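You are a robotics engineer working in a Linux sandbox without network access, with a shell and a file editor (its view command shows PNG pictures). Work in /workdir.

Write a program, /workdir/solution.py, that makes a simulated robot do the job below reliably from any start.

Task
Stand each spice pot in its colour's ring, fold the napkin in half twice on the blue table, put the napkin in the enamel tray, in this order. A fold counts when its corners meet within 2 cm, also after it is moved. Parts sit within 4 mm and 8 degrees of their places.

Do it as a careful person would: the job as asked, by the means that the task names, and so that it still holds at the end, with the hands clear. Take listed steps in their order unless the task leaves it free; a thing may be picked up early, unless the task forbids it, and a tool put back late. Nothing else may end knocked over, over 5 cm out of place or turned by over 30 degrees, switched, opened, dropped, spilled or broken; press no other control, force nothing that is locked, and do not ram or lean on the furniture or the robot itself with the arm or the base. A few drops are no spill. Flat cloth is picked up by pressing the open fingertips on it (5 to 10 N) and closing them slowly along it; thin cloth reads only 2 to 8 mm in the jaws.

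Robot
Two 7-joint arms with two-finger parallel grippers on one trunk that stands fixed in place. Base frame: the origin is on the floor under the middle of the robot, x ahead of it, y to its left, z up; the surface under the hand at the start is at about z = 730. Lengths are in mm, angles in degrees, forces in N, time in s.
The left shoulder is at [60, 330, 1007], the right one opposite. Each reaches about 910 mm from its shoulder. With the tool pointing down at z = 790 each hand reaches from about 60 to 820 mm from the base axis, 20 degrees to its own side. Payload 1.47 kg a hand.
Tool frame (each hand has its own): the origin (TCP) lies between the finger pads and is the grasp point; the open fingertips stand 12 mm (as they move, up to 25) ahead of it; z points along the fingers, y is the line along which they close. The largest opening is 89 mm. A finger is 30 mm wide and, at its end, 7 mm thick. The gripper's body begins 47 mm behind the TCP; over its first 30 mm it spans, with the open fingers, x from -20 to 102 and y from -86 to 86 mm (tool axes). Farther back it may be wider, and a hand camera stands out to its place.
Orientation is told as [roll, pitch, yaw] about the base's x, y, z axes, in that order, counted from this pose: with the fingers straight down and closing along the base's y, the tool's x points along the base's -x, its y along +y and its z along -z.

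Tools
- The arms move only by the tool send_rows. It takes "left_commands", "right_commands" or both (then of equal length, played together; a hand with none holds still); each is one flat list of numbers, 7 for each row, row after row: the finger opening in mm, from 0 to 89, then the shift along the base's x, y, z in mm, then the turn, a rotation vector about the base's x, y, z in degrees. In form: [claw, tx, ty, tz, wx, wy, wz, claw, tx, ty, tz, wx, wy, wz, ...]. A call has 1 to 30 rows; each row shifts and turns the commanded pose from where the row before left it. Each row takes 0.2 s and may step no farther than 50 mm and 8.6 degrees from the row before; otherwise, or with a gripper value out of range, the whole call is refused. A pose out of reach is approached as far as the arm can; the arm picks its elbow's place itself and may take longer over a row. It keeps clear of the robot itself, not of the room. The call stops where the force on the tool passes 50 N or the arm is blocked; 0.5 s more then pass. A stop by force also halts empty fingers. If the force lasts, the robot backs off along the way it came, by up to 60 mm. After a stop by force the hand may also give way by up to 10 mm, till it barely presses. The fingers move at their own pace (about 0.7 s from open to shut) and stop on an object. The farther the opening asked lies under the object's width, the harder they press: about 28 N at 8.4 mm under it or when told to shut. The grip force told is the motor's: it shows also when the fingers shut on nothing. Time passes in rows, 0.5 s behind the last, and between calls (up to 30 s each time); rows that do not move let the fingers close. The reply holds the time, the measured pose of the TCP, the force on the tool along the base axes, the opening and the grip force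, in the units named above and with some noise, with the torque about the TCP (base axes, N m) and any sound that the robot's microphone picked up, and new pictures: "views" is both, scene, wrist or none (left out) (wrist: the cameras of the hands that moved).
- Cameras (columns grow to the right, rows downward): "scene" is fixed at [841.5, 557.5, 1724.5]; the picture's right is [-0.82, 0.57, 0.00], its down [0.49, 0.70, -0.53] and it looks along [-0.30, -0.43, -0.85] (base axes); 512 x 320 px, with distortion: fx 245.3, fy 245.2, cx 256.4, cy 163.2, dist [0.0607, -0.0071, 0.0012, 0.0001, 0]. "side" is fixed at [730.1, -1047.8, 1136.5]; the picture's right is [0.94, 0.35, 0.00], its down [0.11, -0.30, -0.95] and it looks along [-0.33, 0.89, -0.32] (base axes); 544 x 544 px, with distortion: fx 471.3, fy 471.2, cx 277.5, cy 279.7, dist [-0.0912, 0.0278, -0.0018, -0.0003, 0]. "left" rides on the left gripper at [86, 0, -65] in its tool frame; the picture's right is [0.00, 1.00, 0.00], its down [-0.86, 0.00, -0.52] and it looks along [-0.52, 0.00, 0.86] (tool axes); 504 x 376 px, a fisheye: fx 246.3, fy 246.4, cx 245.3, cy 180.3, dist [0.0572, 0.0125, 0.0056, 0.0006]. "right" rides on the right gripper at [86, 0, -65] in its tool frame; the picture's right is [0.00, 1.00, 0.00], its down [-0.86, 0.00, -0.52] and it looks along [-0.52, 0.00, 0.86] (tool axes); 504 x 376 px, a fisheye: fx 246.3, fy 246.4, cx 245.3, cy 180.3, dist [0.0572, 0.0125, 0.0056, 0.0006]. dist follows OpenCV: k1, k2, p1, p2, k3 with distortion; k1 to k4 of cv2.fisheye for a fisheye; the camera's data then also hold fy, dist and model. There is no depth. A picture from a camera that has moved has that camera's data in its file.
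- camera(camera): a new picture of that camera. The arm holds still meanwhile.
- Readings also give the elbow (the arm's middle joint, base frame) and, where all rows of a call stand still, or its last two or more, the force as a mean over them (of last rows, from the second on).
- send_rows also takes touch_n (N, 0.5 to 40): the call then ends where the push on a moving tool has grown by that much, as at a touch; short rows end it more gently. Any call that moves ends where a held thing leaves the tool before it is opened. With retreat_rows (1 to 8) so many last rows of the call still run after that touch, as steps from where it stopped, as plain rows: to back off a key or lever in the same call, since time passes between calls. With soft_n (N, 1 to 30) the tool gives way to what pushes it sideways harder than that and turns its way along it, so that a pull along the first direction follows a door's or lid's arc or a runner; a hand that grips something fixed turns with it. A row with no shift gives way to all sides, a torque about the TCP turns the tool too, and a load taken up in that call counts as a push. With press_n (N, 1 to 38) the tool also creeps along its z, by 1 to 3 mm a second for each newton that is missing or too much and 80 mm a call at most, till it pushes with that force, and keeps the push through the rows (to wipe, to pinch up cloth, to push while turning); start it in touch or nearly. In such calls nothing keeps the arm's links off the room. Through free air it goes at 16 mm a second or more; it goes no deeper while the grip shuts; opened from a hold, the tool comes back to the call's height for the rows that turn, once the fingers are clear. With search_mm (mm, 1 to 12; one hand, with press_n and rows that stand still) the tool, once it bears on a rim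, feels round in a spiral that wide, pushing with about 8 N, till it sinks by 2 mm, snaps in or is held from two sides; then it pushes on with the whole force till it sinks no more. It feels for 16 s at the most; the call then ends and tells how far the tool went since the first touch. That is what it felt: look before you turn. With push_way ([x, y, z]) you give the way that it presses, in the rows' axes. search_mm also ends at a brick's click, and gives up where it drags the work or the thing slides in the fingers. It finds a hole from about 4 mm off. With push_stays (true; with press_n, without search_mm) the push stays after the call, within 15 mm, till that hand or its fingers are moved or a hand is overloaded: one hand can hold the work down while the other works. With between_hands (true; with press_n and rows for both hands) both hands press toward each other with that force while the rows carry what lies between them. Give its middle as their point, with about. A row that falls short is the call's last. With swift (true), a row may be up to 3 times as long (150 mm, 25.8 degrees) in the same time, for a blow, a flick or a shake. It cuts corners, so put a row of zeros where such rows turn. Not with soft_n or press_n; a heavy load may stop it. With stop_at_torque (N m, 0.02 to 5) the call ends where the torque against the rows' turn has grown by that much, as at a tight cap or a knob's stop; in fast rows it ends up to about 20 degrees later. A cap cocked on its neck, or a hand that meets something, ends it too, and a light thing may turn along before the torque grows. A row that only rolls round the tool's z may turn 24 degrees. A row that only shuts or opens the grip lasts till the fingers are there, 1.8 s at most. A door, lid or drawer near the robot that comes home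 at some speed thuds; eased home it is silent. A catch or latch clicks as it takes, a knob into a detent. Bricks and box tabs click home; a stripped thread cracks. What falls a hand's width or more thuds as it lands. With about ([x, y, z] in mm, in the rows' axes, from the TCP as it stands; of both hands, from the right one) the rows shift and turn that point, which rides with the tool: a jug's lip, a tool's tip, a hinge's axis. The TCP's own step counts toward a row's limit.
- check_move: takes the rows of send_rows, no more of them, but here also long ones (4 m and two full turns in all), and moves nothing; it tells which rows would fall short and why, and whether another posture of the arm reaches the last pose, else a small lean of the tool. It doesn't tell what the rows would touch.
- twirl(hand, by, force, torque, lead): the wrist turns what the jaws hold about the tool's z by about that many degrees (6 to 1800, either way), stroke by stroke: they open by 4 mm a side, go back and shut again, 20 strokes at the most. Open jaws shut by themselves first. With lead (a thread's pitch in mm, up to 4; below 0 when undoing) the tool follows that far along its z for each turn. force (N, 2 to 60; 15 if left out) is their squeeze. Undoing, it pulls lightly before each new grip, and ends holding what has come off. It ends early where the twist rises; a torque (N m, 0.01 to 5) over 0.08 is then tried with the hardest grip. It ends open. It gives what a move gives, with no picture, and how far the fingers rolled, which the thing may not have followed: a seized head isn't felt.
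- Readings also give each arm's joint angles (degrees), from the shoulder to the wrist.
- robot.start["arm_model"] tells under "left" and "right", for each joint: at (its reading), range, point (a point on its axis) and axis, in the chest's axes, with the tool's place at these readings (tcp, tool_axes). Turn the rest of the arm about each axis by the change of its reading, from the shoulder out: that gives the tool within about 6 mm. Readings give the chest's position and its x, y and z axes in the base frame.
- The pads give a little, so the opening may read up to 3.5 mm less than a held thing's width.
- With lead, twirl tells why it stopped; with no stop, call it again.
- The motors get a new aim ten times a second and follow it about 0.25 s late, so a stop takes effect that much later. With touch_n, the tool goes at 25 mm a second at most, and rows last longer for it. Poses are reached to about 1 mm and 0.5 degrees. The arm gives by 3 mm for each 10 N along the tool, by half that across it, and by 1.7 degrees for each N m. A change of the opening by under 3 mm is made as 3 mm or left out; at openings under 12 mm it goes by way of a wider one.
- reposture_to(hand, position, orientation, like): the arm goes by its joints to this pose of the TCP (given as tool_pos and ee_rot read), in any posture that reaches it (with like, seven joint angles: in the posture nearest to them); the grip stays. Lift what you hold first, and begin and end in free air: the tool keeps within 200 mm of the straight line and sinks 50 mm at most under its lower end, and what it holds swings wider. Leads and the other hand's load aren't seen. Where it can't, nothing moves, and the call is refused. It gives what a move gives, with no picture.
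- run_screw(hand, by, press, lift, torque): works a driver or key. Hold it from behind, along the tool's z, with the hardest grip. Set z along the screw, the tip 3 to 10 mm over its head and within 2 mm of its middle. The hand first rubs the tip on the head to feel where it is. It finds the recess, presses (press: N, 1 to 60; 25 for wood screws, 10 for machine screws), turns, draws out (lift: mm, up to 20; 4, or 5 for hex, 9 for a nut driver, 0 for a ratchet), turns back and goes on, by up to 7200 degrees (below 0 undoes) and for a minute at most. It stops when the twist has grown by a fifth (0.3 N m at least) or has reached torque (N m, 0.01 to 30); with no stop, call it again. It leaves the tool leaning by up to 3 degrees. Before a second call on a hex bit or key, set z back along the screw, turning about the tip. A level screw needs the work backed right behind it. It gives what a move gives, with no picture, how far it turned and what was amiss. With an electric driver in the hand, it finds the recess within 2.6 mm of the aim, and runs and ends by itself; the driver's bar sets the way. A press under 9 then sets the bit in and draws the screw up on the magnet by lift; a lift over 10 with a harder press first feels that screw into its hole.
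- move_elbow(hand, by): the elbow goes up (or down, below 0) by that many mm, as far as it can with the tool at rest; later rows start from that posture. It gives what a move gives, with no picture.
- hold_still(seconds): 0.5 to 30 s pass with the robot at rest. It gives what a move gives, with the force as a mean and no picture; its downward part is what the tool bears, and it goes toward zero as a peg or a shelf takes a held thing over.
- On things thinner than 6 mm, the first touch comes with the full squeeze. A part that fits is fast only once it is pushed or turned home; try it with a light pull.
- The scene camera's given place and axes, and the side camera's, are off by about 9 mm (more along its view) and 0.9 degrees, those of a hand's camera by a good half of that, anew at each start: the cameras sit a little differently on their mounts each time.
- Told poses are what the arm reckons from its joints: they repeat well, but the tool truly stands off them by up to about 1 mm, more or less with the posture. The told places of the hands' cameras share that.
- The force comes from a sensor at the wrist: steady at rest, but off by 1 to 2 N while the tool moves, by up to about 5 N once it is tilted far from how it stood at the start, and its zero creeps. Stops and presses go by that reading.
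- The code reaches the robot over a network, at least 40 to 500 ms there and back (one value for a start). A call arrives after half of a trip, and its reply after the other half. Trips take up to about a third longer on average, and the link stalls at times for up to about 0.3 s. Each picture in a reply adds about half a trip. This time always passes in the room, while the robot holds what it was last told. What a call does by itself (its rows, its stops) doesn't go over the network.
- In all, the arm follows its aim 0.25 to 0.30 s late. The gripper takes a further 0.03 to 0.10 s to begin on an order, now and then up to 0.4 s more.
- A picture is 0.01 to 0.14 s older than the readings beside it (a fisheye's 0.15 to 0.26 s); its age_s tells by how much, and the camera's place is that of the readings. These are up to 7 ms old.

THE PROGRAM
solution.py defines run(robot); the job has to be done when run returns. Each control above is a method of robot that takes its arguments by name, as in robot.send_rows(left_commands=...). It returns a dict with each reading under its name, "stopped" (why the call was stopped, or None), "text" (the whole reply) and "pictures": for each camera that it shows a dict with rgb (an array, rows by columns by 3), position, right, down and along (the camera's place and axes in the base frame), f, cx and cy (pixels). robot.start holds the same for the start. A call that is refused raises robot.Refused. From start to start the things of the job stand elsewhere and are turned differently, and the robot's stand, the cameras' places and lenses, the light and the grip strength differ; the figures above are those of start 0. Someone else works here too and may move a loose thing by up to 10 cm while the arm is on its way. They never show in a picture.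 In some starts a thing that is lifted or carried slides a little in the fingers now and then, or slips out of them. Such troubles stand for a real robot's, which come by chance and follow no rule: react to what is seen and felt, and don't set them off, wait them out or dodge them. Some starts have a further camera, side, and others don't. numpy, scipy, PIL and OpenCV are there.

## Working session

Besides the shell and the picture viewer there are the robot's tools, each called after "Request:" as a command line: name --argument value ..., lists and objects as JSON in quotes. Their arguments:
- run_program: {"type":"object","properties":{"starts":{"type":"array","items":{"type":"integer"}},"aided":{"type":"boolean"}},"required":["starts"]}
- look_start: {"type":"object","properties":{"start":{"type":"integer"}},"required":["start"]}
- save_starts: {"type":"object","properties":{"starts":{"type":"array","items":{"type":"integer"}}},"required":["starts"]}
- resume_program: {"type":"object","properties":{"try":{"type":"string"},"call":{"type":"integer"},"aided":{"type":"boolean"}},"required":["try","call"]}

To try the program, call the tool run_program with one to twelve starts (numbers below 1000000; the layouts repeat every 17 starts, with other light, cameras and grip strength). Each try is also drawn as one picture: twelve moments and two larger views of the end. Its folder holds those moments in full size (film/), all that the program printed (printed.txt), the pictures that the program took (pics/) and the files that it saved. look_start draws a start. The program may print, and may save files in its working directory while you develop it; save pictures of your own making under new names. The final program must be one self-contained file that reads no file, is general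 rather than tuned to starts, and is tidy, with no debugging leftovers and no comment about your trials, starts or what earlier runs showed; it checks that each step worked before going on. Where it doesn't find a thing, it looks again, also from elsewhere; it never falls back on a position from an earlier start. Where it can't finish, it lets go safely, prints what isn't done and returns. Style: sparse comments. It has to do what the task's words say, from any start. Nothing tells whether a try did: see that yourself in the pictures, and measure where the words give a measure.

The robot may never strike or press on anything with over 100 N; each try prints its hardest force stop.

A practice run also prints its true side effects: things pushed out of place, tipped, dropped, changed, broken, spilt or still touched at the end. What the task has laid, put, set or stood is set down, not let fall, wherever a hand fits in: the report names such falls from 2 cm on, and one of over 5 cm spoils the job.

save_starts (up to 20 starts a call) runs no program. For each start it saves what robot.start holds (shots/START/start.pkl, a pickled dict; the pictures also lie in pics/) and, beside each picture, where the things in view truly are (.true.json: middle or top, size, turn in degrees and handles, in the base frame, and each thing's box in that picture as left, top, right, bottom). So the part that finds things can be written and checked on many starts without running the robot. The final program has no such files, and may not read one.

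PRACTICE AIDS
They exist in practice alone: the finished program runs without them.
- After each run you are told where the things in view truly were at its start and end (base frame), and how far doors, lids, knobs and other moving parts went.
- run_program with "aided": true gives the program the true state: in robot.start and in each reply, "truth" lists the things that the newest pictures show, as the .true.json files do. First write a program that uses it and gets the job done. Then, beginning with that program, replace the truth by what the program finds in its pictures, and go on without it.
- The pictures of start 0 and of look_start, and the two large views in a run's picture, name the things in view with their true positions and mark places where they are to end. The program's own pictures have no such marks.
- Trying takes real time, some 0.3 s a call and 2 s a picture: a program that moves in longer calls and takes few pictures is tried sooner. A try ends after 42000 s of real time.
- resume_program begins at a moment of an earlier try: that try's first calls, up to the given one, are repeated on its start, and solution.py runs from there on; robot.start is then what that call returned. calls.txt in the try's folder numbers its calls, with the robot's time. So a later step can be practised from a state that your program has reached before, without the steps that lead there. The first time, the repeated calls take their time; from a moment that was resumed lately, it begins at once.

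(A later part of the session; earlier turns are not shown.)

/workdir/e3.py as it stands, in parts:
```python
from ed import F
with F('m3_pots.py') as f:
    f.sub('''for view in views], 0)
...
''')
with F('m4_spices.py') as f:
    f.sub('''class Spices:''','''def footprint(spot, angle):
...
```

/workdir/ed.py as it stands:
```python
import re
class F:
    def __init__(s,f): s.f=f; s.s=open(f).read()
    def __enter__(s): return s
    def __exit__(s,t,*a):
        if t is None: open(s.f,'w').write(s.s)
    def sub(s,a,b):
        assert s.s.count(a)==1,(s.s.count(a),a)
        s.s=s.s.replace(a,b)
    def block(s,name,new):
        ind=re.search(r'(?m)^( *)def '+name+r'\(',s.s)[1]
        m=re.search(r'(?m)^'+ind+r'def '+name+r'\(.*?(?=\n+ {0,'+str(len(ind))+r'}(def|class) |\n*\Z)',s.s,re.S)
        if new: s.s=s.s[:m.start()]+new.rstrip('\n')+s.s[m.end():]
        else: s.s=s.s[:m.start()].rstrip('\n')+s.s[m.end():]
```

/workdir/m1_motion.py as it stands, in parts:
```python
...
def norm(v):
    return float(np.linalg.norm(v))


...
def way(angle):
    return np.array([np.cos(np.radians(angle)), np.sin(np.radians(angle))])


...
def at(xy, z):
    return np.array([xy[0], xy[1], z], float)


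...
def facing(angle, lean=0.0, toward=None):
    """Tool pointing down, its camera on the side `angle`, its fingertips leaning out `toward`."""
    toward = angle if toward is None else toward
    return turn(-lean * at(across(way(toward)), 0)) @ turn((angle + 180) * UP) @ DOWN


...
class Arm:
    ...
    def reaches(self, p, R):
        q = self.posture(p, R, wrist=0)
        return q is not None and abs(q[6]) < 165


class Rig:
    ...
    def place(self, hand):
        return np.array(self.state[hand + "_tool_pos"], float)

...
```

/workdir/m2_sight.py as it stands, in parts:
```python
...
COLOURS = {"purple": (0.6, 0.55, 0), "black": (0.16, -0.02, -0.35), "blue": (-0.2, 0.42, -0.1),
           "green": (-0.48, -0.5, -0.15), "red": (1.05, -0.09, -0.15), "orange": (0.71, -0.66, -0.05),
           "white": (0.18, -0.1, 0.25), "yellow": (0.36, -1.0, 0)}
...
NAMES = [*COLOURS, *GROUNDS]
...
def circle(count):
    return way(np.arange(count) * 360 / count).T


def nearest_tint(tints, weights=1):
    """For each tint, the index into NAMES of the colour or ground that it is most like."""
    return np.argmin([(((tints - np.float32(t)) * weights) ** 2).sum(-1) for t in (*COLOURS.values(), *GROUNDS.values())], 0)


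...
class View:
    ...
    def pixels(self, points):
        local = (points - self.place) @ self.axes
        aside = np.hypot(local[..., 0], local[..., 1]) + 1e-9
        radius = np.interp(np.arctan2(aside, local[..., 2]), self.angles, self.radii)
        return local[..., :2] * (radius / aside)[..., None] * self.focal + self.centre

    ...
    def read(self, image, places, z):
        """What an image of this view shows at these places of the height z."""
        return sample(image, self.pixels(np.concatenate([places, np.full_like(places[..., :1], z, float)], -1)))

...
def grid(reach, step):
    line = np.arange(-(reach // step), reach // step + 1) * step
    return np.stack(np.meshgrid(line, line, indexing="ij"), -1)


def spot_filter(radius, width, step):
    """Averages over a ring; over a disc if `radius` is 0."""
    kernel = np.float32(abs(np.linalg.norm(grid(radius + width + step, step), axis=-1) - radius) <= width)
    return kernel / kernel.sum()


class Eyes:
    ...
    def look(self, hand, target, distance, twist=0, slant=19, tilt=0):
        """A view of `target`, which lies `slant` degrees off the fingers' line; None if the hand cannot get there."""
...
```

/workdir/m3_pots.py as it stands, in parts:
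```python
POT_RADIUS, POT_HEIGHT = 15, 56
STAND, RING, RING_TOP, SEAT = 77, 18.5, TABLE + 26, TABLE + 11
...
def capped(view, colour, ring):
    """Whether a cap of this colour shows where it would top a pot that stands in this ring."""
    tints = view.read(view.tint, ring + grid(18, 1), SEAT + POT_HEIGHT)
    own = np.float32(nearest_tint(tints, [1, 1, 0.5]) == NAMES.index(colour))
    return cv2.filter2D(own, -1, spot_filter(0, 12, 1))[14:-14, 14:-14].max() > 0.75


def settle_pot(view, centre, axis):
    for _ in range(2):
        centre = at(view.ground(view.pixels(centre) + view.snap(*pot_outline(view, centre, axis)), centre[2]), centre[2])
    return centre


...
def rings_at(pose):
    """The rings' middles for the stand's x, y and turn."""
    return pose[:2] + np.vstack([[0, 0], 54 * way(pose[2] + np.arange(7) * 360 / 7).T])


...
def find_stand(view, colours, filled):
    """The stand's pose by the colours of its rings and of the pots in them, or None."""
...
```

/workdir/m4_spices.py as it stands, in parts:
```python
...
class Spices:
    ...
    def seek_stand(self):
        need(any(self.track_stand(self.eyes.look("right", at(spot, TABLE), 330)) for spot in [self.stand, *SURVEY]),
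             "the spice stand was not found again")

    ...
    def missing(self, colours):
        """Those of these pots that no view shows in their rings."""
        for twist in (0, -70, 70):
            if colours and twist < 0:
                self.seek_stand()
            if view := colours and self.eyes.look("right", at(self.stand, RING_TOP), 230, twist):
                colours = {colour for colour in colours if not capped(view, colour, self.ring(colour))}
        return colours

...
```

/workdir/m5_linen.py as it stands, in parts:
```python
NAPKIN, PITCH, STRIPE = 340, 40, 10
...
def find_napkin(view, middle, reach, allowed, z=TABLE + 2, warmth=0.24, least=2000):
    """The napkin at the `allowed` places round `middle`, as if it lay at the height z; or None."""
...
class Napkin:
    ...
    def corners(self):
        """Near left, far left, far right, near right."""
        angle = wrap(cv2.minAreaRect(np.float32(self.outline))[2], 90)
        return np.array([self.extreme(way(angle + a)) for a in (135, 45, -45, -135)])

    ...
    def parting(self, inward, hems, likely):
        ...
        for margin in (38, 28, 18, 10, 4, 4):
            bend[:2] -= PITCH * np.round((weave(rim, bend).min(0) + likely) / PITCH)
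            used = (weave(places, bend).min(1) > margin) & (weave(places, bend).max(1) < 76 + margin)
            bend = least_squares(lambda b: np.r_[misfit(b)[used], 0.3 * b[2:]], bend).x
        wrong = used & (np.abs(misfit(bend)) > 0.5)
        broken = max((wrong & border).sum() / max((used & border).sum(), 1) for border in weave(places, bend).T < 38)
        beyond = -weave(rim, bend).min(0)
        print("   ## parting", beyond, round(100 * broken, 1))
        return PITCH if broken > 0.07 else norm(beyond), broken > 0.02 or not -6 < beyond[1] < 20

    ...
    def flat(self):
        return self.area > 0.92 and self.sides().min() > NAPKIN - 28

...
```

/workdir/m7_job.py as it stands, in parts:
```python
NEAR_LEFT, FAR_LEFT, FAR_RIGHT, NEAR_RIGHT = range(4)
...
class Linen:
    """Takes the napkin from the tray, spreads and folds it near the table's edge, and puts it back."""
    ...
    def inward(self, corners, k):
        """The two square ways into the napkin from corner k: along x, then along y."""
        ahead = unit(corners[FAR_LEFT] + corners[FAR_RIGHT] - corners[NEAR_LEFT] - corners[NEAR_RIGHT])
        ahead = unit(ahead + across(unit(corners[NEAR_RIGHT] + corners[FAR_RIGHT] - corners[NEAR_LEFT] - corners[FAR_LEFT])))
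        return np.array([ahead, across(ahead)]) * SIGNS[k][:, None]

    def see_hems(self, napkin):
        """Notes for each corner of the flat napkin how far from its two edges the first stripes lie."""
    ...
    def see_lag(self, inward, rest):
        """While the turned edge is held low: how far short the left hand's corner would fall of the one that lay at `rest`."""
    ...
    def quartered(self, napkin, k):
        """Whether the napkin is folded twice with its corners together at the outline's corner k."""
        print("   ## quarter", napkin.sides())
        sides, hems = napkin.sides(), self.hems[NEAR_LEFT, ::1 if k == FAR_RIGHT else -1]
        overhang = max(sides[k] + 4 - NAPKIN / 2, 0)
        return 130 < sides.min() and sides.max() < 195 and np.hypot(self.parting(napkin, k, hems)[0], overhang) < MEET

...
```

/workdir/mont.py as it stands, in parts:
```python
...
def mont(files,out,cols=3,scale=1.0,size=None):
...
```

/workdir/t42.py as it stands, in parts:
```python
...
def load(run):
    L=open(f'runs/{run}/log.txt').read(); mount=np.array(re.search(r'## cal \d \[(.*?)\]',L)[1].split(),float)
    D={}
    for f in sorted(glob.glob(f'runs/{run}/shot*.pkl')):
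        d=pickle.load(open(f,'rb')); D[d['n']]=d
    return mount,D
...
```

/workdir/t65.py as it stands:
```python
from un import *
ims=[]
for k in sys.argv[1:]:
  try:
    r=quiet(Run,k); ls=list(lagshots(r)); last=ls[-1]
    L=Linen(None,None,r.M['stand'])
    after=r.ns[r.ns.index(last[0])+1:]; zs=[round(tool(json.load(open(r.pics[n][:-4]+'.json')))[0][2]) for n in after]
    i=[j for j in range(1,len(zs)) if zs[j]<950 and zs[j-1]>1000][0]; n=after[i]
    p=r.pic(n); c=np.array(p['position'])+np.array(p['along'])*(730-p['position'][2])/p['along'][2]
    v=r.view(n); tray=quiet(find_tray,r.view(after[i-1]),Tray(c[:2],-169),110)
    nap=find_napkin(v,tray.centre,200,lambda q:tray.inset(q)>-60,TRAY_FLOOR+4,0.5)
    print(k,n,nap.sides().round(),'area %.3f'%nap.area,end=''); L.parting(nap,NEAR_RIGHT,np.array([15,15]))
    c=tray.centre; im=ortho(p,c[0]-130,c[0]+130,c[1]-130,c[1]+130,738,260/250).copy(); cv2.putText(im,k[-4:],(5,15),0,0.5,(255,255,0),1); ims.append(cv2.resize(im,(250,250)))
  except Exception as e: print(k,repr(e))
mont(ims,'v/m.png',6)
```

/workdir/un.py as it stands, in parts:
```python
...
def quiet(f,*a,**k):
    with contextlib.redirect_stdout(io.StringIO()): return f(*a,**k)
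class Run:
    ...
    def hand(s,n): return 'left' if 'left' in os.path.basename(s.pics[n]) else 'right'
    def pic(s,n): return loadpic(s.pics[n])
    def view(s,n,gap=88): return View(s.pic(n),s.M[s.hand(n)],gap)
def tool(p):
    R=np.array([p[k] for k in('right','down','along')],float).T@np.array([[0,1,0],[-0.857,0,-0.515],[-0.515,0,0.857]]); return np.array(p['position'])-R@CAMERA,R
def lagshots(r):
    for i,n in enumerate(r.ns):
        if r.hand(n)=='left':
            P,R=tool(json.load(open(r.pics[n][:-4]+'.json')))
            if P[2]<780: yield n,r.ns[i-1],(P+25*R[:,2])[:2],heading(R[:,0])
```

```bash
cd /workdir; python3 t65.py 174_start2067 174_start2064; cp v/m.png v/a.png; cat > t74.py <<'E'
from un import *
from types import SimpleNamespace as NS
r=quiet(Run,'174_start2067'); grp=list(lagshots(r)); L=Linen(None,None,r.M['stand']); i=r.ns.index(grp[0][0])
ok=lambda p:(np.linalg.norm(p-L.stand,axis=-1)>STAND+8)&(p[...,1]<grp[0][2][1]+80)
for n in r.ns[i-2:i-7:-1]:
    v=r.view(n); c=np.array([grp[0][2][0]-20,grp[0][2][1]-130]); nap=find_napkin(v,c,230,ok)
    if nap and nap.flat(): L.see_hems(nap); break
C=find_napkin(r.view(grp[0][1]),grp[0][2]-[70,130],230,ok).corners(); inward=L.inward(C,FAR_RIGHT); L.on_table=ok; ims=[]
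for l in grp[1:]:
    L.eyes=NS(view=lambda h:r.view(l[0],3)); L.cloth=NS(fingertips=lambda h:l[2])
    print(l[0],L.see_lag(inward,C[FAR_RIGHT]),inward@(l[2]-C[FAR_RIGHT])); ims.append(r.pics[l[0]])
for n in r.ns[r.ns.index(l[0])+1:][:3]:
    nap=find_napkin(r.view(n),l[2]+[-60,40],170,ok)
    if nap and abs(tool(r.pic(n))[0][2]-904)<9:
        for L.stroked in (False,True): print(n,L.quartered(nap,FAR_RIGHT))
        ims.append(r.pics[n])
mont(ims+['v/a.png'],'v/m.png',3,size=(504,376))
E
python3 t74.py
cat > t75.py <<'E'
from un import *
def score(view,colour,ring):
    tints = view.read(view.tint, ring + grid(18, 1), SEAT + POT_HEIGHT)
    own = np.float32(nearest_tint(tints, [1, 1, 0.5]) == NAMES.index(colour))
    return cv2.filter2D(own, -1, spot_filter(0, 12, 1))[14:-14, 14:-14].max(),np.median(tints[10:-10,10:-10].reshape(-1,3),0)
np.set_printoptions(precision=2)
r=quiet(Run,'174_start2061'); ring=rings_at(r.M['stand'])[r.M['colours'].index('black')]; ims=[]
for n in r.ns:
    if r.hand(n)!='right' or n<50: continue
    P,R=tool(json.load(open(r.pics[n][:-4]+'.json')))
    if norm(P[:2]-ring)>110: continue
    v=r.view(n); s,t=score(v,'black',ring); print(n,P.round(),round(float(s),2),t)
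    u=v.pixels(at(ring,790)).astype(int); im=np.pad(r.pic(n)['rgb'],((80,80),(80,80),(0,0)))[u[1]:u[1]+160,u[0]:u[0]+160].copy()
    if im.shape[:2]==(160,160): im=cv2.resize(im,(200,200)); cv2.putText(im,f'{n} {s:.2f}',(3,12),0,0.45,(255,255,0),1); cv2.circle(im,(100,100),2,(255,0,255)); ims.append(im)
mont(ims,'v/b.png',7)
E
python3 t75.py; sed -n 1,60p m2_sight.py
```

```text
174_start2067 422 [162. 155. 178. 158.] area 0.241   ## parting [-13.7  -2.1] 6.8
174_start2064 426 [159. 160. 168. 175.] area 0.227   ## parting [6.7 2.7] 0.2
   ## hems [ 6.4 -5.6]
   ## lag [453.5 -29.1] [11.3 48.8] 1.234630783305633 3 -7.182808620488467
350 [-2.1  8.8] [ 8.5 61. ]
   ## lag [457.8 -26.9] [19.3 38.6] -21.344041589622847 -4 -3.1859251362727985
352 [  3.7 -15.8] [12.1 52.7]
   ## lag [450.2 -22.8] [10.6 49.7] -11.26546828569586 2 -10.0
354 [-1.3 -2.3] [10.8 68.2]
   ## quarter [176.1 182.2 168.6 176.4]
   ## parting [-8.  35.8] 0.0
367 False
   ## quarter [176.1 182.2 168.6 176.4]
   ## parting [ -7.8 -11.2] 5.1
367 True
   ## quarter [174.4 180.6 169.6 177.8]
   ## parting [-5.2 33.2] 0.0
383 False
   ## quarter [174.4 180.6 169.6 177.8]
   ## parting [ -4.8 -10.7] 3.1
383 True
   ## quarter [173.7 181.  168.1 176.9]
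   ## parting [-5.2 33. ] 0.0
390 False
   ## quarter [173.7 181.  168.1 176.9]
   ## parting [ -4.7 -10.6] 2.4
390 True
74 [ 467. -198.  891.] 0.61 [ 0.28 -0.04 -0.52]
81 [ 519. -181.  890.] 0.43 [ 0.37 -0.11 -0.21]
101 [ 462. -244. 1006.] 0.94 [ 0.31 -0.05 -0.55]
137 [ 509. -184.  909.] 0.57 [ 0.34 -0.08 -0.24]
139 [ 540. -174.  978.] 0.71 [ 0.38 -0.07 -0.27]
141 [ 512. -173.  908.] 1.0 [ 0.27 -0.01 -0.45]
153 [ 448. -206.  891.] 0.18 [-0.07  0.1  -0.1 ]
161 [ 471. -157.  888.] 0.0 [-0.07  0.1  -0.08]
179 [ 508. -129.  889.] 0.14 [ 0.03 -0.01  0.04]
190 [ 575. -225.  893.] 0.22 [ 0.39 -0.13 -0.37]
197 [ 573. -179.  891.] 0.16 [ 0.05 -0.03 -0.  ]
215 [ 470. -206.  891.] 0.24 [ 0.37 -0.12 -0.58]
235 [ 454. -222.  891.] 0.6 [ 0.35 -0.07 -0.6 ]
242 [ 507. -234.  891.] 0.28 [ 0.39 -0.05 -0.72]
259 [ 553. -139.  891.] 0.52 [ 0.33 -0.13 -0.32]
261 [ 509. -184.  909.] 0.51 [ 0.37 -0.1  -0.29]
263 [ 541. -174.  978.] 0.57 [ 0.44 -0.08 -0.29]
265 [ 516. -171.  909.] 0.98 [ 0.29 -0.01 -0.47]
465 [ 513. -183.  909.] 0.47 [ 0.4  -0.11 -0.25]
467 [ 544. -173.  977.] 0.53 [ 0.43 -0.14 -0.29]
469 [ 515. -172.  909.] 0.95 [ 0.3  -0.02 -0.48]
# Tints are log(red / green), log(blue / green) and half the log of the brightness, all against the blue table's.
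COLOURS = {"purple": (0.6, 0.55, 0), "black": (0.16, -0.02, -0.35), "blue": (-0.2, 0.42, -0.1),
           "green": (-0.48, -0.5, -0.15), "red": (1.05, -0.09, -0.15), "orange": (0.71, -0.66, -0.05),
           "white": (0.18, -0.1, 0.25), "yellow": (0.36, -1.0, 0)}
GROUNDS = {"table": (0, 0, 0), "shade": (0, 0, -0.17), "teal": (-0.45, -0.12, -0.1), "wood": (0.45, -0.22, -0.35)}
NAMES = [*COLOURS, *GROUNDS]
CAMERA = np.array([86.0, 0, -65])


def circle(count):
    return way(np.arange(count) * 360 / count).T


def nearest_tint(tints, weights=1):
    """For each tint, the index into NAMES of the colour or ground that it is most like."""
    return np.argmin([(((tints - np.float32(t)) * weights) ** 2).sum(-1) for t in (*COLOURS.values(), *GROUNDS.values())], 0)


def sample(image, pixels):
    """The image at these (column, row) places."""
    flat = np.float32(pixels).reshape(-1, 2)
    grid = np.resize(flat, (len(flat) // 1000 + 1, 1000, 2))
    values = cv2.remap(image, grid, None, cv2.INTER_LINEAR, borderMode=cv2.BORDER_REPLICATE)
    return values.reshape(-1, *image.shape[2:])[:len(flat)].reshape(pixels.shape[:-1] + image.shape[2:])


class View:
    """A hand camera's picture. `mount` corrects the camera's told place and axes."""

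    def __init__(self, picture, mount, gap):
        self.picture, self.image = picture, picture["rgb"].astype(np.float32)
        self.focal, self.centre = np.array([picture["f"], picture["fy"]]), np.array([picture["cx"], picture["cy"]])
        self.angles = np.linspace(0, np.pi, 1000)
        self.radii = self.angles * np.polyval([*picture["dist"][::-1], 1], self.angles ** 2)
        self.told = np.array([picture[k] for k in ("right", "down", "along")], float).T
        self.names = None
        self.aim(np.zeros(6))
        self.clear = self.unhidden(gap)
        self.aim(mount)
        light = np.log(cv2.GaussianBlur(self.image, (0, 0), 0.8) + 8)
        tint = np.dstack([light[..., 0] - light[..., 1], light[..., 2] - light[..., 1], light.mean(-1) / 2])
        blue = (self.clear > 0) & (abs(tint[..., 0] + 0.22) < 0.16) & (abs(tint[..., 1] - 0.18) < 0.12)
        self.tint = tint - np.median(tint[blue | ~blue.any()], 0)

    def aim(self, mount):
        self.place, self.axes = self.picture["position"] + self.told @ mount[:3], self.told @ turn(mount[3:])

    def unhidden(self, gap):
        """1 where the picture shows neither the open gripper nor the lens's rim."""
        rows, columns = np.indices(self.image.shape[:2])
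        clear = np.uint8((np.hypot(columns - self.centre[0], rows - self.centre[1]) < 1.17 * self.focal[0]) & (rows < 325))
        tool = self.told @ np.array([[0, 1, 0], [-0.857, 0, -0.515], [-0.515, 0, 0.857]])
        for side in (-1, 1) * (gap > 16):
            outline = [(gap / 2 - 4, reach_of_tips(gap) + 4), (gap / 2 + 13, reach_of_tips(gap) + 4), (gap / 2 - 8, -47),
                       (gap / 2 + 32, -25), (95, -47)]
            corners = [[x, side * y, z] for x in (-20, 20) for y, z in outline] - CAMERA
            cv2.fillConvexPoly(clear, cv2.convexHull(np.int32(self.pixels(self.place + corners @ tool.T))), 0)
        clear[[0, -1]] = clear[:, [0, -1]] = 0
        return clear.astype(np.float32)
```

View /workdir/v/m.png

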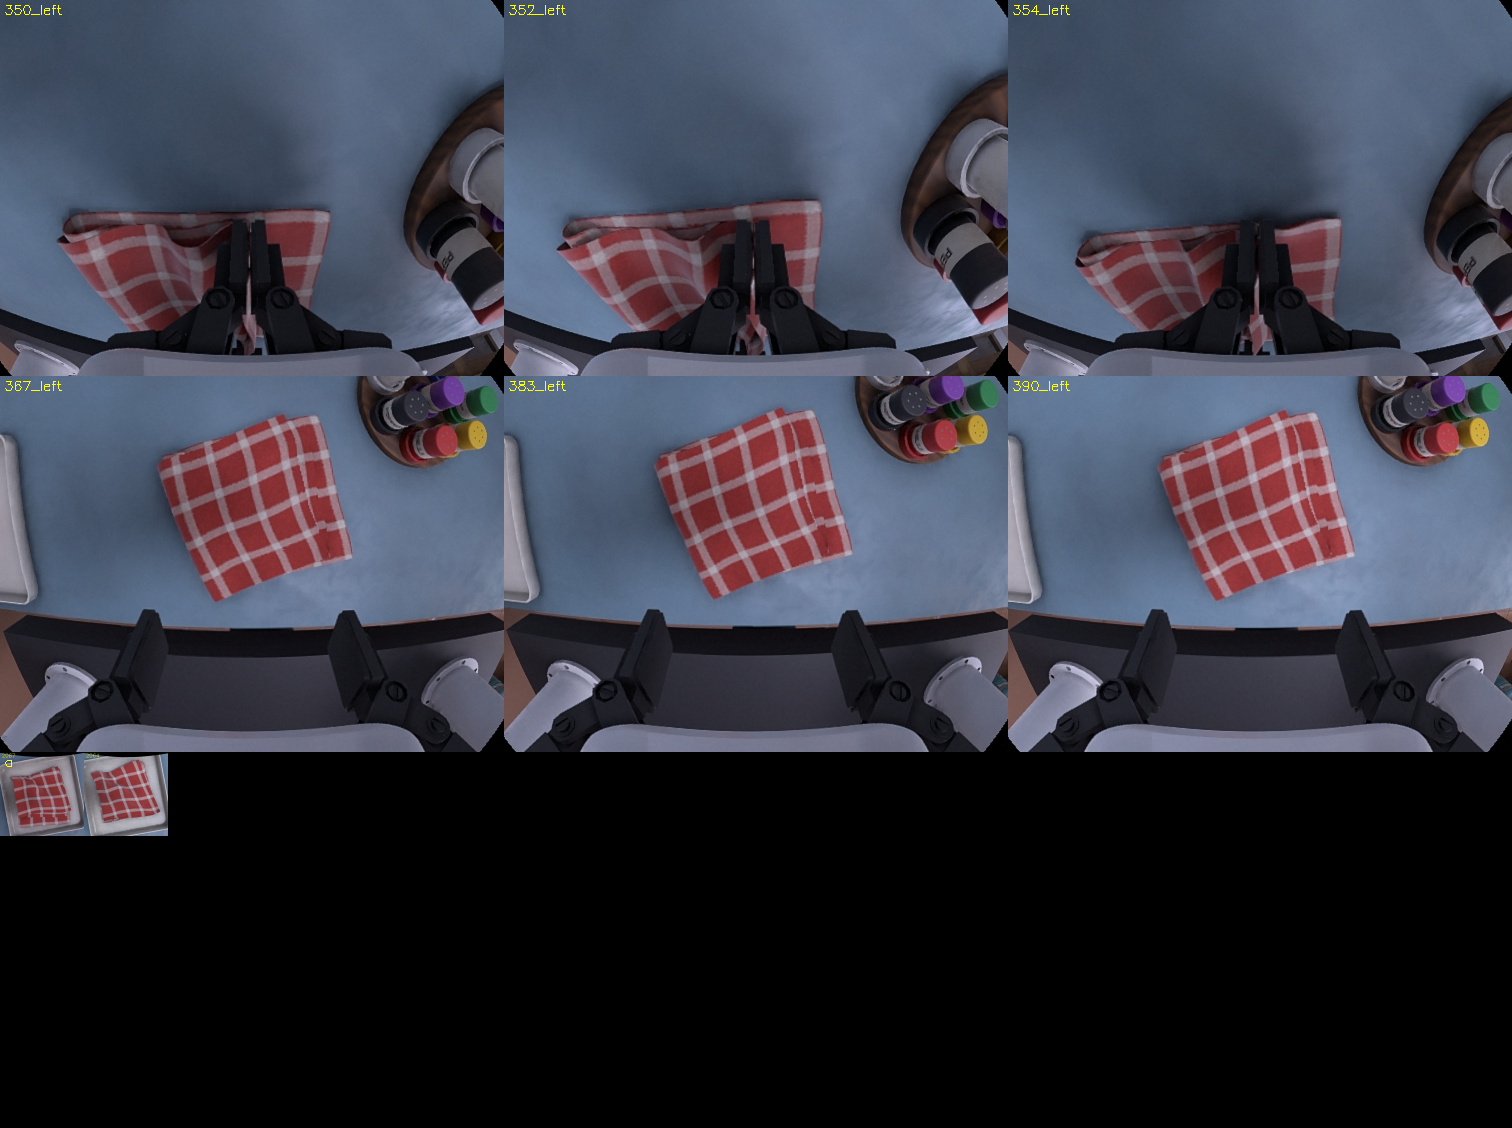

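View /workdir/v/b.png

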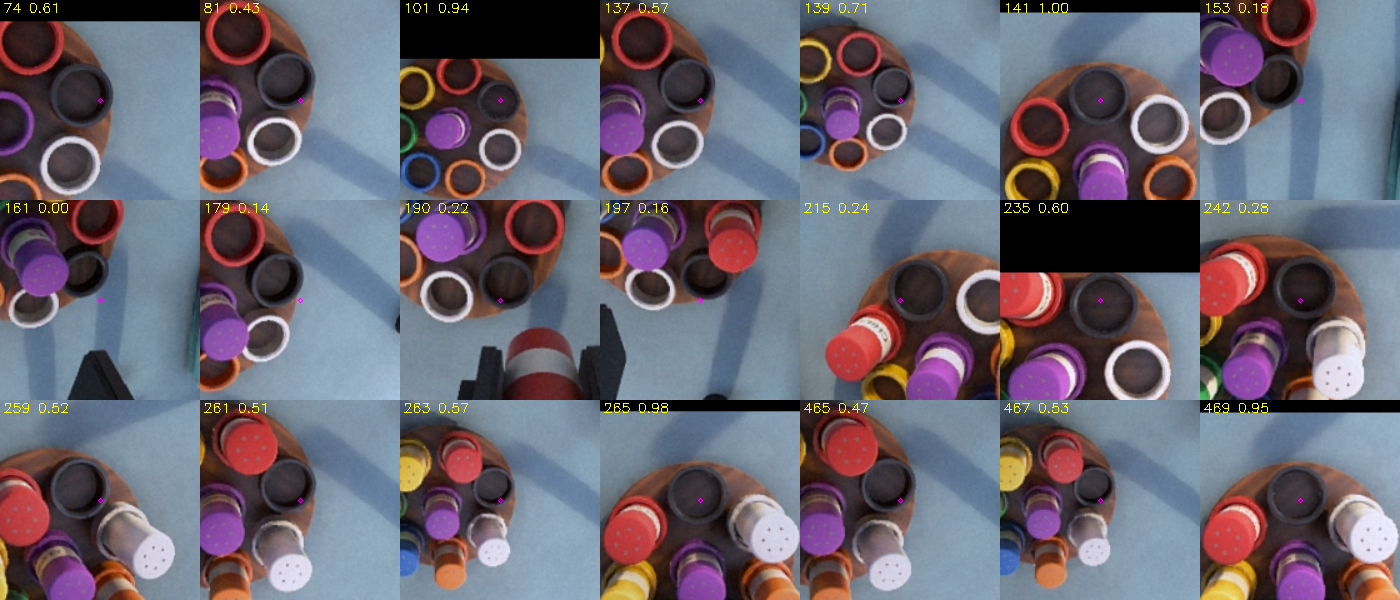

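```bash
cd /workdir; grep -n "def look" -A14 m2_sight.py; python3 - <<'E'
from ed import F
with F('m5_linen.py') as f:
    f.sub('''        return PITCH if broken > 0.07 else norm(beyond), broken''','''        bearable = 0.07 if beyond.min() > -9 else 0.015  # checks that break off early are read a whole repeat out
        return PITCH if broken > bearable else norm(beyond), broken''')
with F('m3_pots.py') as f:
    f.sub('''def settle_pot(''','''def telling(view, colour, ring):
    """Seen from straight above, an empty ring is as dark as a black cap."""
    return colour != "black" or norm(view.place[:2] - ring) > 0.42 * (view.place[2] - SEAT - POT_HEIGHT)


def settle_pot(''')
with F('m4_spices.py') as f:
    f.sub('''        for twist in (0, -70, 70):
            if colours and twist < 0:
                self.seek_stand()
            if view := colours and self.eyes.look("right", at(self.stand, RING_TOP), 230, twist):
                colours = {colour for colour in colours if not capped(view, colour, self.ring(colour))}
''','''        for k, look in enumerate([(230, 0), (230, -70, 28), (230, 70, 28), (230, -125, 17)]):
            if colours and k == 1:
                self.seek_stand()
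            if view := colours and self.eyes.look("right", at(self.stand, RING_TOP), *look):
                colours = {c for c in colours if not (telling(view, c, self.ring(c)) and capped(view, c, self.ring(c)))}
''')
E
cat > t76.py <<'E'
from un import *
from multiprocessing import Pool
def one(k):
    r=quiet(Run,k); out=[]
    ns=[n for n in r.ns if r.hand(n)=='right']
    for n in ([137,141,265,469] if '2061' in k else ns[-1:]):
        v=r.view(n); pose=r.M['stand'] if '2061' in k else find_stand(v,r.M['colours'],set(COLOURS)); ring=rings_at(pose)[r.M['colours'].index('black')]
        out.append((round(norm(v.place[:2]-ring)/(v.place[2]-797),2),bool(telling(v,'black',ring)),bool(capped(v,'black',ring))))
    ring=rings_at(r.M['stand'])[r.M['colours'].index('black')]
    print(k,out,'empty passes:',[n for n in ns[1:8] if telling(v:=r.view(n),'black',ring) and capped(v,'black',ring)])
with Pool(2) as p: p.map(one,['174_start2061']+[f'172_start{i}' for i in range(2048,2060)])
E
OMP_NUM_THREADS=1 timeout 60 python3 t76.py; python3 t74.py | grep -E '^3[0-9]+ (T|F)'; python3 build.py; python3 -c "import solution"
```

```text
123:    def look(self, hand, target, distance, twist=0, slant=19, tilt=0):
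124-        """A view of `target`, which lies `slant` degrees off the fingers' line; None if the hand cannot get there."""
125-        rig, out = self.rig, self.rig.bearing(hand, target)
126-        offset = CAMERA + distance * np.array([-np.sin(np.radians(slant)), 0, np.cos(np.radians(slant))])
127-        for lean in (0, 10, -10, 20, 30, -20, 40, 50, 60):
128-            axes = facing(out + twist, lean, out) @ turn([0, tilt, 0])
129-            place = target - axes @ offset
130-            if place[2] > TABLE + 125 and rig.flies(hand, place, axes):
131-                return self.view(hand) if rig.fly(hand, place, axes) else None
132-        return None
133-
134-    def chart(self, view):
135-        tint = view.read(view.tint, self.places, TABLE)
136-        near = np.linalg.norm(self.places - view.place[:2], axis=-1) < 1.4 * (view.place[2] - TABLE)
137-        seen = near & view.sees(self.places, TABLE)
174_start2061 [(np.float64(0.44), True, False), (np.float64(0.11), False, True), (np.float64(0.12), False, True), (np.float64(0.12), False, True)] empty passes: [14]
172_start2048 [(np.float64(0.32), False, True)] empty passes: []
172_start2051 [(np.float64(0.28), False, True)] empty passes: []
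172_start2052 [(np.float64(0.67), True, True)] empty passes: []
172_start2055 [(np.float64(0.18), False, True)] empty passes: []
172_start2056 [(np.float64(0.26), False, True)] empty passes: []
172_start2059 [(np.float64(0.7), True, True)] empty passes: []
172_start2049 [(np.float64(0.12), False, True)] empty passes: []
172_start2050 [(np.float64(0.53), True, True)] empty passes: []
172_start2053 [(np.float64(0.29), False, True)] empty passes: []
172_start2054 [(np.float64(0.69), True, True)] empty passes: []
172_start2057 [(np.float64(0.53), True, True)] empty passes: [7]
172_start2058 [(np.float64(0.68), True, True)] empty passes: [42]
367 False
367 False
383 False
383 False
390 False
390 False
```

```bash
cd /workdir; cp solution.py sol_175.py; grep -c '##' solution.py; grep -n 'open(\|pickle\|truth' solution.py; grep -n '  # ' solution.py | cut -c1-200
```

```text
0
818:            self.let_go(70 if rig.place("right")[2] < TABLE + 58 else opening)  # opening wide rolls a lying neighbour away
1070:        bearable = 0.07 if beyond.min() > -9 else 0.015  # checks that break off early are read a whole repeat out
1114:CREEP = 4  # stroked and dragged, the turned layers creep toward the crease
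1184:        rig.rows({h: [[0, 0, 0, 1.8, 0, 0, 0]] * 4 + [[0, *STILL]] * 3 for h in hands})  # the fingers jam while they bear
1350:MEET = 20 + 3  # the task's measure and the sight's own error
1537:            return np.array([0, -22])  # the fingers hide that corner
1542:        flare = np.clip(-back[np.argmin(back + 3 * np.abs(beside - 20))] - 16, -10, 10)  # an edge that flares out unrolls farther
1543:        return np.array([inward[0] @ (tip - (corner + rest) / 2) - MARGIN, short + CREEP - flare / 2])  # the dragged corner springs halfway back
1605:            arc = cloth.arc(landing, heading(-back) + LEAD)  # the stiff crease needs the longer way
```

Request:
run_program --starts '[2070,2071,2072,2073]'

```text
start 2070: the program ran to its end; ended at 676 s after 393 calls; force stops 0; side effects: none; picture: runs/175_start2070/film.png
truly, at the start (base frame, mm): spice stand middle [417.0, -263.0, 743.0], turned -81.0 degrees; salt pot middle [539.0, -377.0, 758.0], turned 176.0 degrees; pepper pot middle [856.0, -465.0, 758.0], turned 2.0 degrees; chilli pot middle [788.0, -598.0, 758.0], turned 139.0 degrees; turmeric pot middle [568.0, -492.0, 758.0], turned 66.0 degrees; coriander pot middle [636.0, -505.0, 758.0], turned 23.0 degrees; cumin pot middle [630.0, -433.0, 758.0], turned 44.0 degrees; ginger pot middle [567.0, -432.0, 758.0], turned -78.0 degrees; cloves pot middle [570.0, -147.0, 758.0], turned -159.0 degrees; napkin middle [519.0, 296.0, 749.0], its own corners [[436.0, 386.0, 735.0], [416.0, 179.0, 735.0], [586.0, 182.0, 735.0], [610.0, 402.0, 735.0]], 39% lying open; blue table top [690.0, -5.0, 730.0], turned -90.0 degrees; linen tray top [521.0, 295.0, 734.0], turned -88.0 degrees; enamel tray middle [521.0, 295.0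, 742.0], turned -88.0 degrees
truly, at the end (base frame, mm): spice stand middle [417.0, -263.0, 743.0], turned -81.0 degrees; salt pot middle [426.0, -317.0, 770.0], turned -169.0 degrees; pepper pot middle [924.0, -469.0, 758.0], turned -9.0 degrees; chilli pot middle [467.0, -243.0, 770.0], turned 91.0 degrees; turmeric pot middle [432.0, -210.0, 770.0], turned 66.0 degrees; coriander pot middle [385.0, -219.0, 770.0], turned 75.0 degrees; cumin pot middle [363.0, -260.0, 770.0], turned 140.0 degrees; ginger pot middle [381.0, -303.0, 770.0], turned -65.0 degrees; cloves pot middle [417.0, -263.0, 770.0], turned -168.0 degrees; napkin middle [511.0, 290.0, 741.0], its own corners [[586.0, 212.0, 737.0], [578.0, 199.0, 736.0], [586.0, 201.0, 735.0], [590.0, 207.0, 735.0]], 25% lying open; blue table top [690.0, -5.0, 730.0], turned -90.0 degrees; linen tray top [521.0, 293.0, 734.0], turned -89.0 degrees; enamel tray middle [521.0, 293.0, 742.0], turned -89.0 degrees; inner sleeve middle [520.0, -715.0, 767.0], turned 0.0 degrees
Trouble: the black pot is out of reach
Trouble: the black pot is out of reach
Trouble: the black pot is out of reach
Trouble: the black pot is out of reach
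Trouble: the black pot is out of reach
Trouble: the black pot is out of reach
Not done: pots not in their rings: black

start 2071: the program ran to its end; ended at 682 s after 392 calls; force stops 0; side effects: none; picture: runs/175_start2071/film.png
truly, at the start (base frame, mm): spice stand middle [465.0, -260.0, 743.0], turned 150.0 degrees; salt pot middle [462.0, -659.0, 758.0], turned -158.0 degrees; pepper pot middle [386.0, -478.0, 758.0], turned -132.0 degrees; chilli pot middle [533.0, -596.0, 758.0], turned -97.0 degrees; turmeric pot middle [460.0, -597.0, 758.0], turned 39.0 degrees; coriander pot middle [786.0, -590.0, 758.0], turned 30.0 degrees; cumin pot middle [587.0, -623.0, 758.0], turned 132.0 degrees; ginger pot middle [628.0, -682.0, 758.0], turned 129.0 degrees; cloves pot middle [640.0, -557.0, 758.0], turned 179.0 degrees; napkin middle [691.0, 187.0, 749.0], its own corners [[624.0, 290.0, 735.0], [571.0, 88.0, 735.0], [738.0, 64.0, 735.0], [799.0, 276.0, 735.0]], 39% lying open; blue table top [690.0, -105.0, 730.0], turned -90.0 degrees; linen tray top [693.0, 186.0, 734.0], turned -98.0 degrees; enamel tray middle [693.0, 186.0, 742.0], turned -98.0 degrees; inner sleeve middle [520.0, -815.0, 767.0], turned 0.0 degrees; yellow t-shirt middle [780.0, -97.0, 763.0], its own corners (two of the hem, then the upper outer ends) [[727.0, -176.0, 732.0], [707.0, -1.0, 735.0], [775.0, -30.0, 731.0], [783.0, -119.0, 731.0]], the middle of its top edge [797.0, -33.0, 732.0], 18% lying open
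truly, at the end (base frame, mm): spice stand middle [466.0, -259.0, 743.0], turned 150.0 degrees; salt pot middle [419.0, -231.0, 770.0], turned -28.0 degrees; pepper pot middle [416.0, -278.0, 770.0], turned -176.0 degrees; chilli pot middle [450.0, -310.0, 770.0], turned -83.0 degrees; turmeric pot middle [497.0, -304.0, 770.0], turned 108.0 degrees; coriander pot middle [520.0, -262.0, 770.0], turned 136.0 degrees; cumin pot middle [503.0, -219.0, 770.0], turned 118.0 degrees; ginger pot middle [458.0, -206.0, 770.0], turned 169.0 degrees; cloves pot middle [465.0, -259.0, 770.0], turned -148.0 degrees; napkin middle [690.0, 197.0, 739.0], its own corners [[767.0, 119.0, 738.0], [758.0, 110.0, 739.0], [766.0, 111.0, 737.0], [770.0, 115.0, 735.0]], 26% lying open; blue table top [690.0, -105.0, 730.0], turned -90.0 degrees; linen tray top [689.0, 184.0, 734.0], turned -99.0 degrees
truly, parts that move: door lever turns from 0 (shut) to 40 (open) degrees: -0 at the start, -0 to -0 on the way, -0 at the end
Trouble: a pinch caught no cloth
Done.

start 2072: the program ran to its end; ended at 716 s after 372 calls; force stops 0; side effects: none; picture: runs/175_start2072/film.png
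truly, at the start (base frame, mm): spice stand middle [650.0, -391.0, 743.0], turned -77.0 degrees; salt pot middle [413.0, -524.0, 758.0], turned 95.0 degrees; pepper pot middle [519.0, -329.0, 758.0], turned -123.0 degrees; chilli pot middle [714.0, -636.0, 758.0], turned 126.0 degrees; turmeric pot middle [543.0, -541.0, 758.0], turned 133.0 degrees; coriander pot middle [630.0, -660.0, 758.0], turned -19.0 degrees; cumin pot middle [616.0, -544.0, 758.0], turned 2.0 degrees; ginger pot middle [800.0, -594.0, 758.0], turned -154.0 degrees; cloves pot middle [716.0, -559.0, 758.0], turned 58.0 degrees; napkin middle [636.0, 306.0, 749.0], its own corners [[569.0, 408.0, 735.0], [516.0, 207.0, 735.0], [684.0, 183.0, 735.0], [744.0, 395.0, 735.0]], 39% lying open; blue table top [740.0, -55.0, 730.0], turned -90.0 degrees; linen tray top [638.0, 304.0, 734.0], turned -98.0 degrees; inner sleeve middle [570.0, -765.0, 767.0], turned 0.0 degrees; enamel tray middle [638.0, 304.0, 742.0], turned -98.0 degrees; flame spreader middle [555.0, -860.0, 743.0], turned 0.0 degrees
truly, at the end (base frame, mm): spice stand middle [650.0, -391.0, 743.0], turned -77.0 degrees; salt pot middle [662.0, -443.0, 770.0], turned 137.0 degrees; pepper pot middle [699.0, -414.0, 770.0], turned -59.0 degrees; chilli pot middle [699.0, -367.0, 770.0], turned 87.0 degrees; turmeric pot middle [661.0, -337.0, 770.0], turned 144.0 degrees; coriander pot middle [615.0, -349.0, 770.0], turned 80.0 degrees; cumin pot middle [596.0, -391.0, 770.0], turned -66.0 degrees; ginger pot middle [617.0, -433.0, 770.0], turned -174.0 degrees; cloves pot middle [649.0, -390.0, 770.0], turned 72.0 degrees; napkin middle [632.0, 309.0, 740.0], its own corners [[708.0, 222.0, 739.0], [701.0, 216.0, 743.0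], [698.0, 217.0, 735.0], [701.0, 223.0, 735.0]], 25% lying open; blue table top [740.0, -55.0, 730.0], turned -90.0 degrees; linen tray top [639.0, 305.0, 734.0], turned -98.0 degrees; enamel tray middle [639.0, 305.0, 742.0], turned -98.0 degrees; door lever middle [59.0, 732.0, 1021.0], turned to -0.0 degrees (shut 0.0, open 40.0)
truly, parts that move: door lever turns from 0 (shut) to 40 (open) degrees: -0 at the start, -0 to -0 on the way, -0 at the end
Done.

start 2073: the program ran to its end; ended at 635 s after 353 calls; force stops 0; side effects: none; picture: runs/175_start2073/film.png
truly, at the start (base frame, mm): spice stand middle [515.0, -252.0, 743.0], turned -7.0 degrees; salt pot middle [471.0, -522.0, 758.0], turned 3.0 degrees; pepper pot middle [625.0, -544.0, 758.0], turned 117.0 degrees; chilli pot middle [393.0, -359.0, 758.0], turned -164.0 degrees; turmeric pot middle [545.0, -506.0, 758.0], turned -131.0 degrees; coriander pot middle [652.0, -609.0, 758.0], turned 18.0 degrees; cumin pot middle [405.0, -569.0, 758.0], turned -68.0 degrees; ginger pot middle [550.0, -565.0, 758.0], turned 7.0 degrees; cloves pot middle [822.0, -533.0, 758.0], turned 72.0 degrees; napkin middle [525.0, 279.0, 749.0], its own corners [[441.0, 368.0, 735.0], [423.0, 161.0, 735.0], [593.0, 166.0, 735.0], [615.0, 386.0, 735.0]], 39% lying open; blue table top [640.0, -55.0, 730.0], turned -90.0 degrees; linen tray top [527.0, 278.0, 734.0], turned -88.0 degrees; enamel tray middle [527.0, 278.0, 742.0], turned -88.0 degrees; yellow t-shirt middle [730.0, -47.0, 763.0], its own corners (two of the hem, then the upper outer ends) [[677.0, -126.0, 732.0], [657.0, 49.0, 735.0], [725.0, 20.0, 731.0], [733.0, -69.0, 731.0]], the middle of its top edge [747.0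, 17.0, 732.0], 18% lying open; folded teal t-shirt middle [778.0, -362.0, 761.0], turned -89.0 degrees
truly, at the end (base frame, mm): spice stand middle [515.0, -252.0, 743.0], turned -7.0 degrees; salt pot middle [569.0, -258.0, 770.0], turned 110.0 degrees; pepper pot middle [553.0, -214.0, 770.0], turned 91.0 degrees; chilli pot middle [510.0, -199.0, 770.0], turned -153.0 degrees; turmeric pot middle [469.0, -222.0, 770.0], turned -54.0 degrees; coriander pot middle [463.0, -269.0, 770.0], turned -28.0 degrees; cumin pot middle [496.0, -303.0, 770.0], turned -53.0 degrees; ginger pot middle [544.0, -298.0, 770.0], turned 109.0 degrees; cloves pot middle [515.0, -251.0, 770.0], turned 95.0 degrees; napkin middle [515.0, 277.0, 741.0], its own corners [[578.0, 191.0, 739.0], [574.0, 185.0, 736.0], [586.0, 181.0, 735.0], [588.0, 188.0, 735.0]], 25% lying open; blue table top [640.0, -55.0, 730.0], turned -90.0 degrees; linen tray top [529.0, 278.0, 734.0], turned -88.0 degrees; enamel tray middle [529.0, 278.0, 742.0], turned -88.0 degrees
Done.
```

```bash
cd /workdir; for d in runs/174_* runs/175_*; do echo $d $(stat -c %y $d/pics/00[0-9]_*.png | sort | tail -1 | cut -c12-19) $(stat -c %y $d/film.png | cut -c12-19); done; sed -n '/^class Arm/,$p' m1_motion.py; ls shots | head -3
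```

```text
runs/174_start2060 00:00:00 00:00:00
runs/174_start2061 00:00:00 00:00:00
runs/174_start2062 00:00:00 00:00:00
runs/174_start2063 00:00:00 00:00:00
runs/174_start2064 00:00:00 00:00:00
runs/174_start2065 00:00:00 00:00:00
runs/174_start2066 00:00:00 00:00:00
runs/174_start2067 00:00:00 00:00:00
runs/174_start2068 00:00:00 00:00:00
runs/174_start2069 00:00:00 00:00:00
runs/175_start2070 00:00:00 00:00:00
runs/175_start2071 00:00:00 00:00:00
runs/175_start2072 00:00:00 00:00:00
runs/175_start2073 00:00:00 00:00:00
class Arm:
    def __init__(self, model, start):
        axes, chest = np.array(start["chest axes"], float), np.array(start["chest position"], float)
        self.zero, self.range = np.array(model["at"], float), np.array(model["range"], float)
        self.points = np.array(model["point"]) @ axes + chest
        self.axes = np.array([unit(a) for a in np.array(model["axis"]) @ axes])
        self.tcp = np.array(model["tcp"]) @ axes + chest
        self.tool = (np.array(model["tool_axes"]) @ axes).T
        self.shoulder = self.points[1]

    def forward(self, q):
        R, t, points, axes = np.eye(3), np.zeros(3), [], []
        for point, axis, angle in zip(self.points, self.axes, q - self.zero):
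            points.append(R @ point + t)
            axes.append(R @ axis)
            Q = cv2.Rodrigues(axes[-1] * np.radians(angle))[0]
            R, t = Q @ R, Q @ (t - points[-1]) + points[-1]
        return R @ self.tcp + t, R @ self.tool, np.array(points), np.array(axes)

    def posture(self, p, R, wrist=25, elbow=0):
        """Joint angles for this pose, or None: the last joint near `wrist`, the elbow `elbow` mm out to the left."""
        out = p - self.shoulder
        side = at(across(unit(out[:2])), 0)
        q = np.array([heading(out) * np.sign(self.axes[0, 2]), 10, 0, 100, 0, 70, 0.0])
        if elbow:
            q[:3] += [-60, 25, 60]
        _, now, _, axes = self.forward(q)
        q[6] = Rotation.from_matrix(R @ now.T).as_rotvec(degrees=True) @ axes[6]
        for _ in range(40):
            x, now, points, axes = self.forward(q)
            if elbow:
                off, slope = elbow - (points[3] - self.shoulder) @ side, np.cross(axes[:3], points[3] - points[:3]) @ side
            else:
                off, slope = -200 * np.radians(q[2]), [0, 0, 200]
            error = np.r_[p - x, 200 * Rotation.from_matrix(R @ now.T).as_rotvec(), off]
            if norm(error) < 1:
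                q[6] = wrap(q[6] - wrist) + wrist
                return q
            J = np.vstack([np.cross(axes, x - points).T, 200 * axes.T, np.r_[slope, 0, 0, 0, 0]])
            dq = np.degrees(J.T @ np.linalg.solve(J @ J.T + 200 * np.eye(7), error))
            q += dq * min(1, 20 / np.abs(dq).max())
            q[:6] = np.clip(q[:6], self.range[:6, 0] + 3, self.range[:6, 1] - 3)
            q[3] = max(q[3], 28)
        return None

    def reaches(self, p, R):
        q = self.posture(p, R, wrist=0)
        return q is not None and abs(q[6]) < 165


class Rig:
    def __init__(self, robot):
        self.robot, self.state = robot, robot.start
        self.arm = {h: Arm(robot.start["arm_model"][h], robot.start) for h in HANDS}
        self.claw = {h: OPEN if self.gap(h) > 80 else self.gap(h) * (self.gap(h) > 15) for h in HANDS}

    def place(self, hand):
        return np.array(self.state[hand + "_tool_pos"], float)

    def axes(self, hand):
        return Rotation.from_euler("xyz", self.state[hand + "_ee_rot"], degrees=True).as_matrix() @ DOWN

    def gap(self, hand):
        return self.state[hand + "_finger_gap"]

    def force(self, hand):
        return np.array(self.state[hand + "_contact_force"], float)

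    def joints(self, hand):
        return np.array(self.state[hand + "_joint angles"], float)

    def rows(self, rows, **options):
        """Plays rows; tells whether they all ran."""
        for hand, table in rows.items():
            table = np.array(table, float).reshape(-1, 7)
            self.claw[hand] = table[-1, 0]
            options[hand + "_commands"] = table.ravel().tolist()
        self.state = self.robot.send_rows(**options)
        if "force" in (self.state["stopped"] or "") and "touch_n" not in options:
            print(f"Stopped at {self.state['t']:.0f} s:", self.state["stopped"])
        return not self.state["stopped"] and "out of reach" not in self.state["text"]

    def move(self, paths, step=45, **options):
        """Each hand runs through its list of (place, axes, opening); what is left out stays."""
        now = {h: (self.place(h), self.axes(h), self.claw[h]) for h in paths}
        rows = {h: [] for h in paths}
        for goals in zip(*paths.values()):
            legs = {}
            for hand, goal in zip(paths, goals):
                goal = [a if b is None else b for a, b in zip(now[hand], [*goal, None, None])]
                spin = Rotation.from_matrix(goal[1] @ now[hand][1].T).as_rotvec(degrees=True)
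                legs[hand] = np.r_[np.asarray(goal[0], float) - now[hand][0], spin]
                now[hand] = goal
            n = int(np.ceil(max(max(norm(d[:3]) / step, norm(d[3:]) / 8, 1) for d in legs.values())))
            for hand, leg in legs.items():
                rows[hand] += [[now[hand][2], *(leg / n)]] * n
        count = len(next(iter(rows.values())))
        return all(self.rows({h: r[k:k + 30] for h, r in rows.items()}, **options) for k in range(0, count, 30))

    def go(self, hand, place=None, axes=None, opening=None, **options):
        return self.move({hand: [(place, axes, opening)]}, **options)

    def grip(self, hands, opening, **options):
        return self.rows({h: [[opening, 0, 0, 0, 0, 0, 0]] * 2 for h in hands}, **options)

    def swing(self, hand, place, axes, **manner):
        """Through free air to a pose, with the elbow up and the wrist unwound."""
        place = np.asarray(place, float)
        q = self.arm[hand].posture(place, axes, **manner)
        if q is None:
            return False
        q[6] = np.clip(q[6], -172, 172)
        rot = Rotation.from_matrix(axes @ DOWN).as_euler("xyz", degrees=True)
        try:
            self.state = self.robot.reposture_to(
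                hand=hand, position=place.tolist(), orientation=rot.tolist(), like=q.tolist())
        except self.robot.Refused:
            return False
        return not self.state["stopped"] and norm(self.place(hand) - place) < 8

    def fly(self, hand, place, axes):
        """Up, over and down to a pose."""
        for z in (HIGH, HIGH + 130):
            self.rise([hand], z)
            if self.swing(hand, at(place, max(place[2], HIGH)), axes):
                return place[2] >= HIGH or self.go(hand, place)
        return False

    def flies(self, hand, place, axes):
        return all(self.arm[hand].reaches(at(place, z), axes) for z in {max(place[2], HIGH), place[2]})

    def bearing(self, hand, xy):
        return heading(xy[:2] - self.arm[hand].shoulder[:2])

    def reaching(self, hand, xy, z, angle, opening=0):
        """Like tips, but leaning where the upright tool would be too far from the shoulder or too near."""
        out = xy - self.arm[hand].shoulder[:2]
        upright = np.clip(norm(out), 190, np.interp(z, [735, 875, 1035, 1100], [705, 690, 640, 605]))
        return tips(xy, z, angle, opening, np.clip((norm(out) - upright) / 3.3, -20, 40), heading(out))

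    def rise(self, hands, z=880):
        low = [h for h in hands if self.place(h)[2] < z - 5]
        return not low or self.move({h: [(at(self.place(h), z),)] for h in low})

    def rest(self, hand):
        """Out of the other hand's way."""
        goal = np.array([330, SIDE[hand] * 400, 1000.0])
        if norm(self.place(hand) - goal) > 30:
            self.rise([hand])
            if not self.swing(hand, goal, facing(SIDE[hand] * 90)):
                self.go(hand, goal)
0
1
10
```

```bash
cd /workdir; cat > t77.py <<'E'
from spy import *
import pickle
st=pickle.load(open('shots/0/start.pkl','rb')); A=Arm(st['arm_model']['right'],st); s=A.shoulder[:2]; print(s,norm(np.array([924,-469])-s))
for lean in (30,40,45,50,55,60):
    print(lean,[(min(ok),max(ok)) for z in (776,890) if (ok:=[r for r in [*range(300,700,40),*range(820,930,10)] if A.reaches(at(s+r*way(-9),z),facing(-9,lean))])])
E
timeout 40 python3 t77.py
```

```text
[  59.9 -329.9] 875.2243255303181
30 [(340, 830), (340, 830)]
40 [(340, 850), (380, 860)]
45 [(340, 860), (380, 870)]
50 [(340, 870), (420, 880)]
55 [(380, 870), (420, 890)]
60 [(420, 870), (420, 890)]
```

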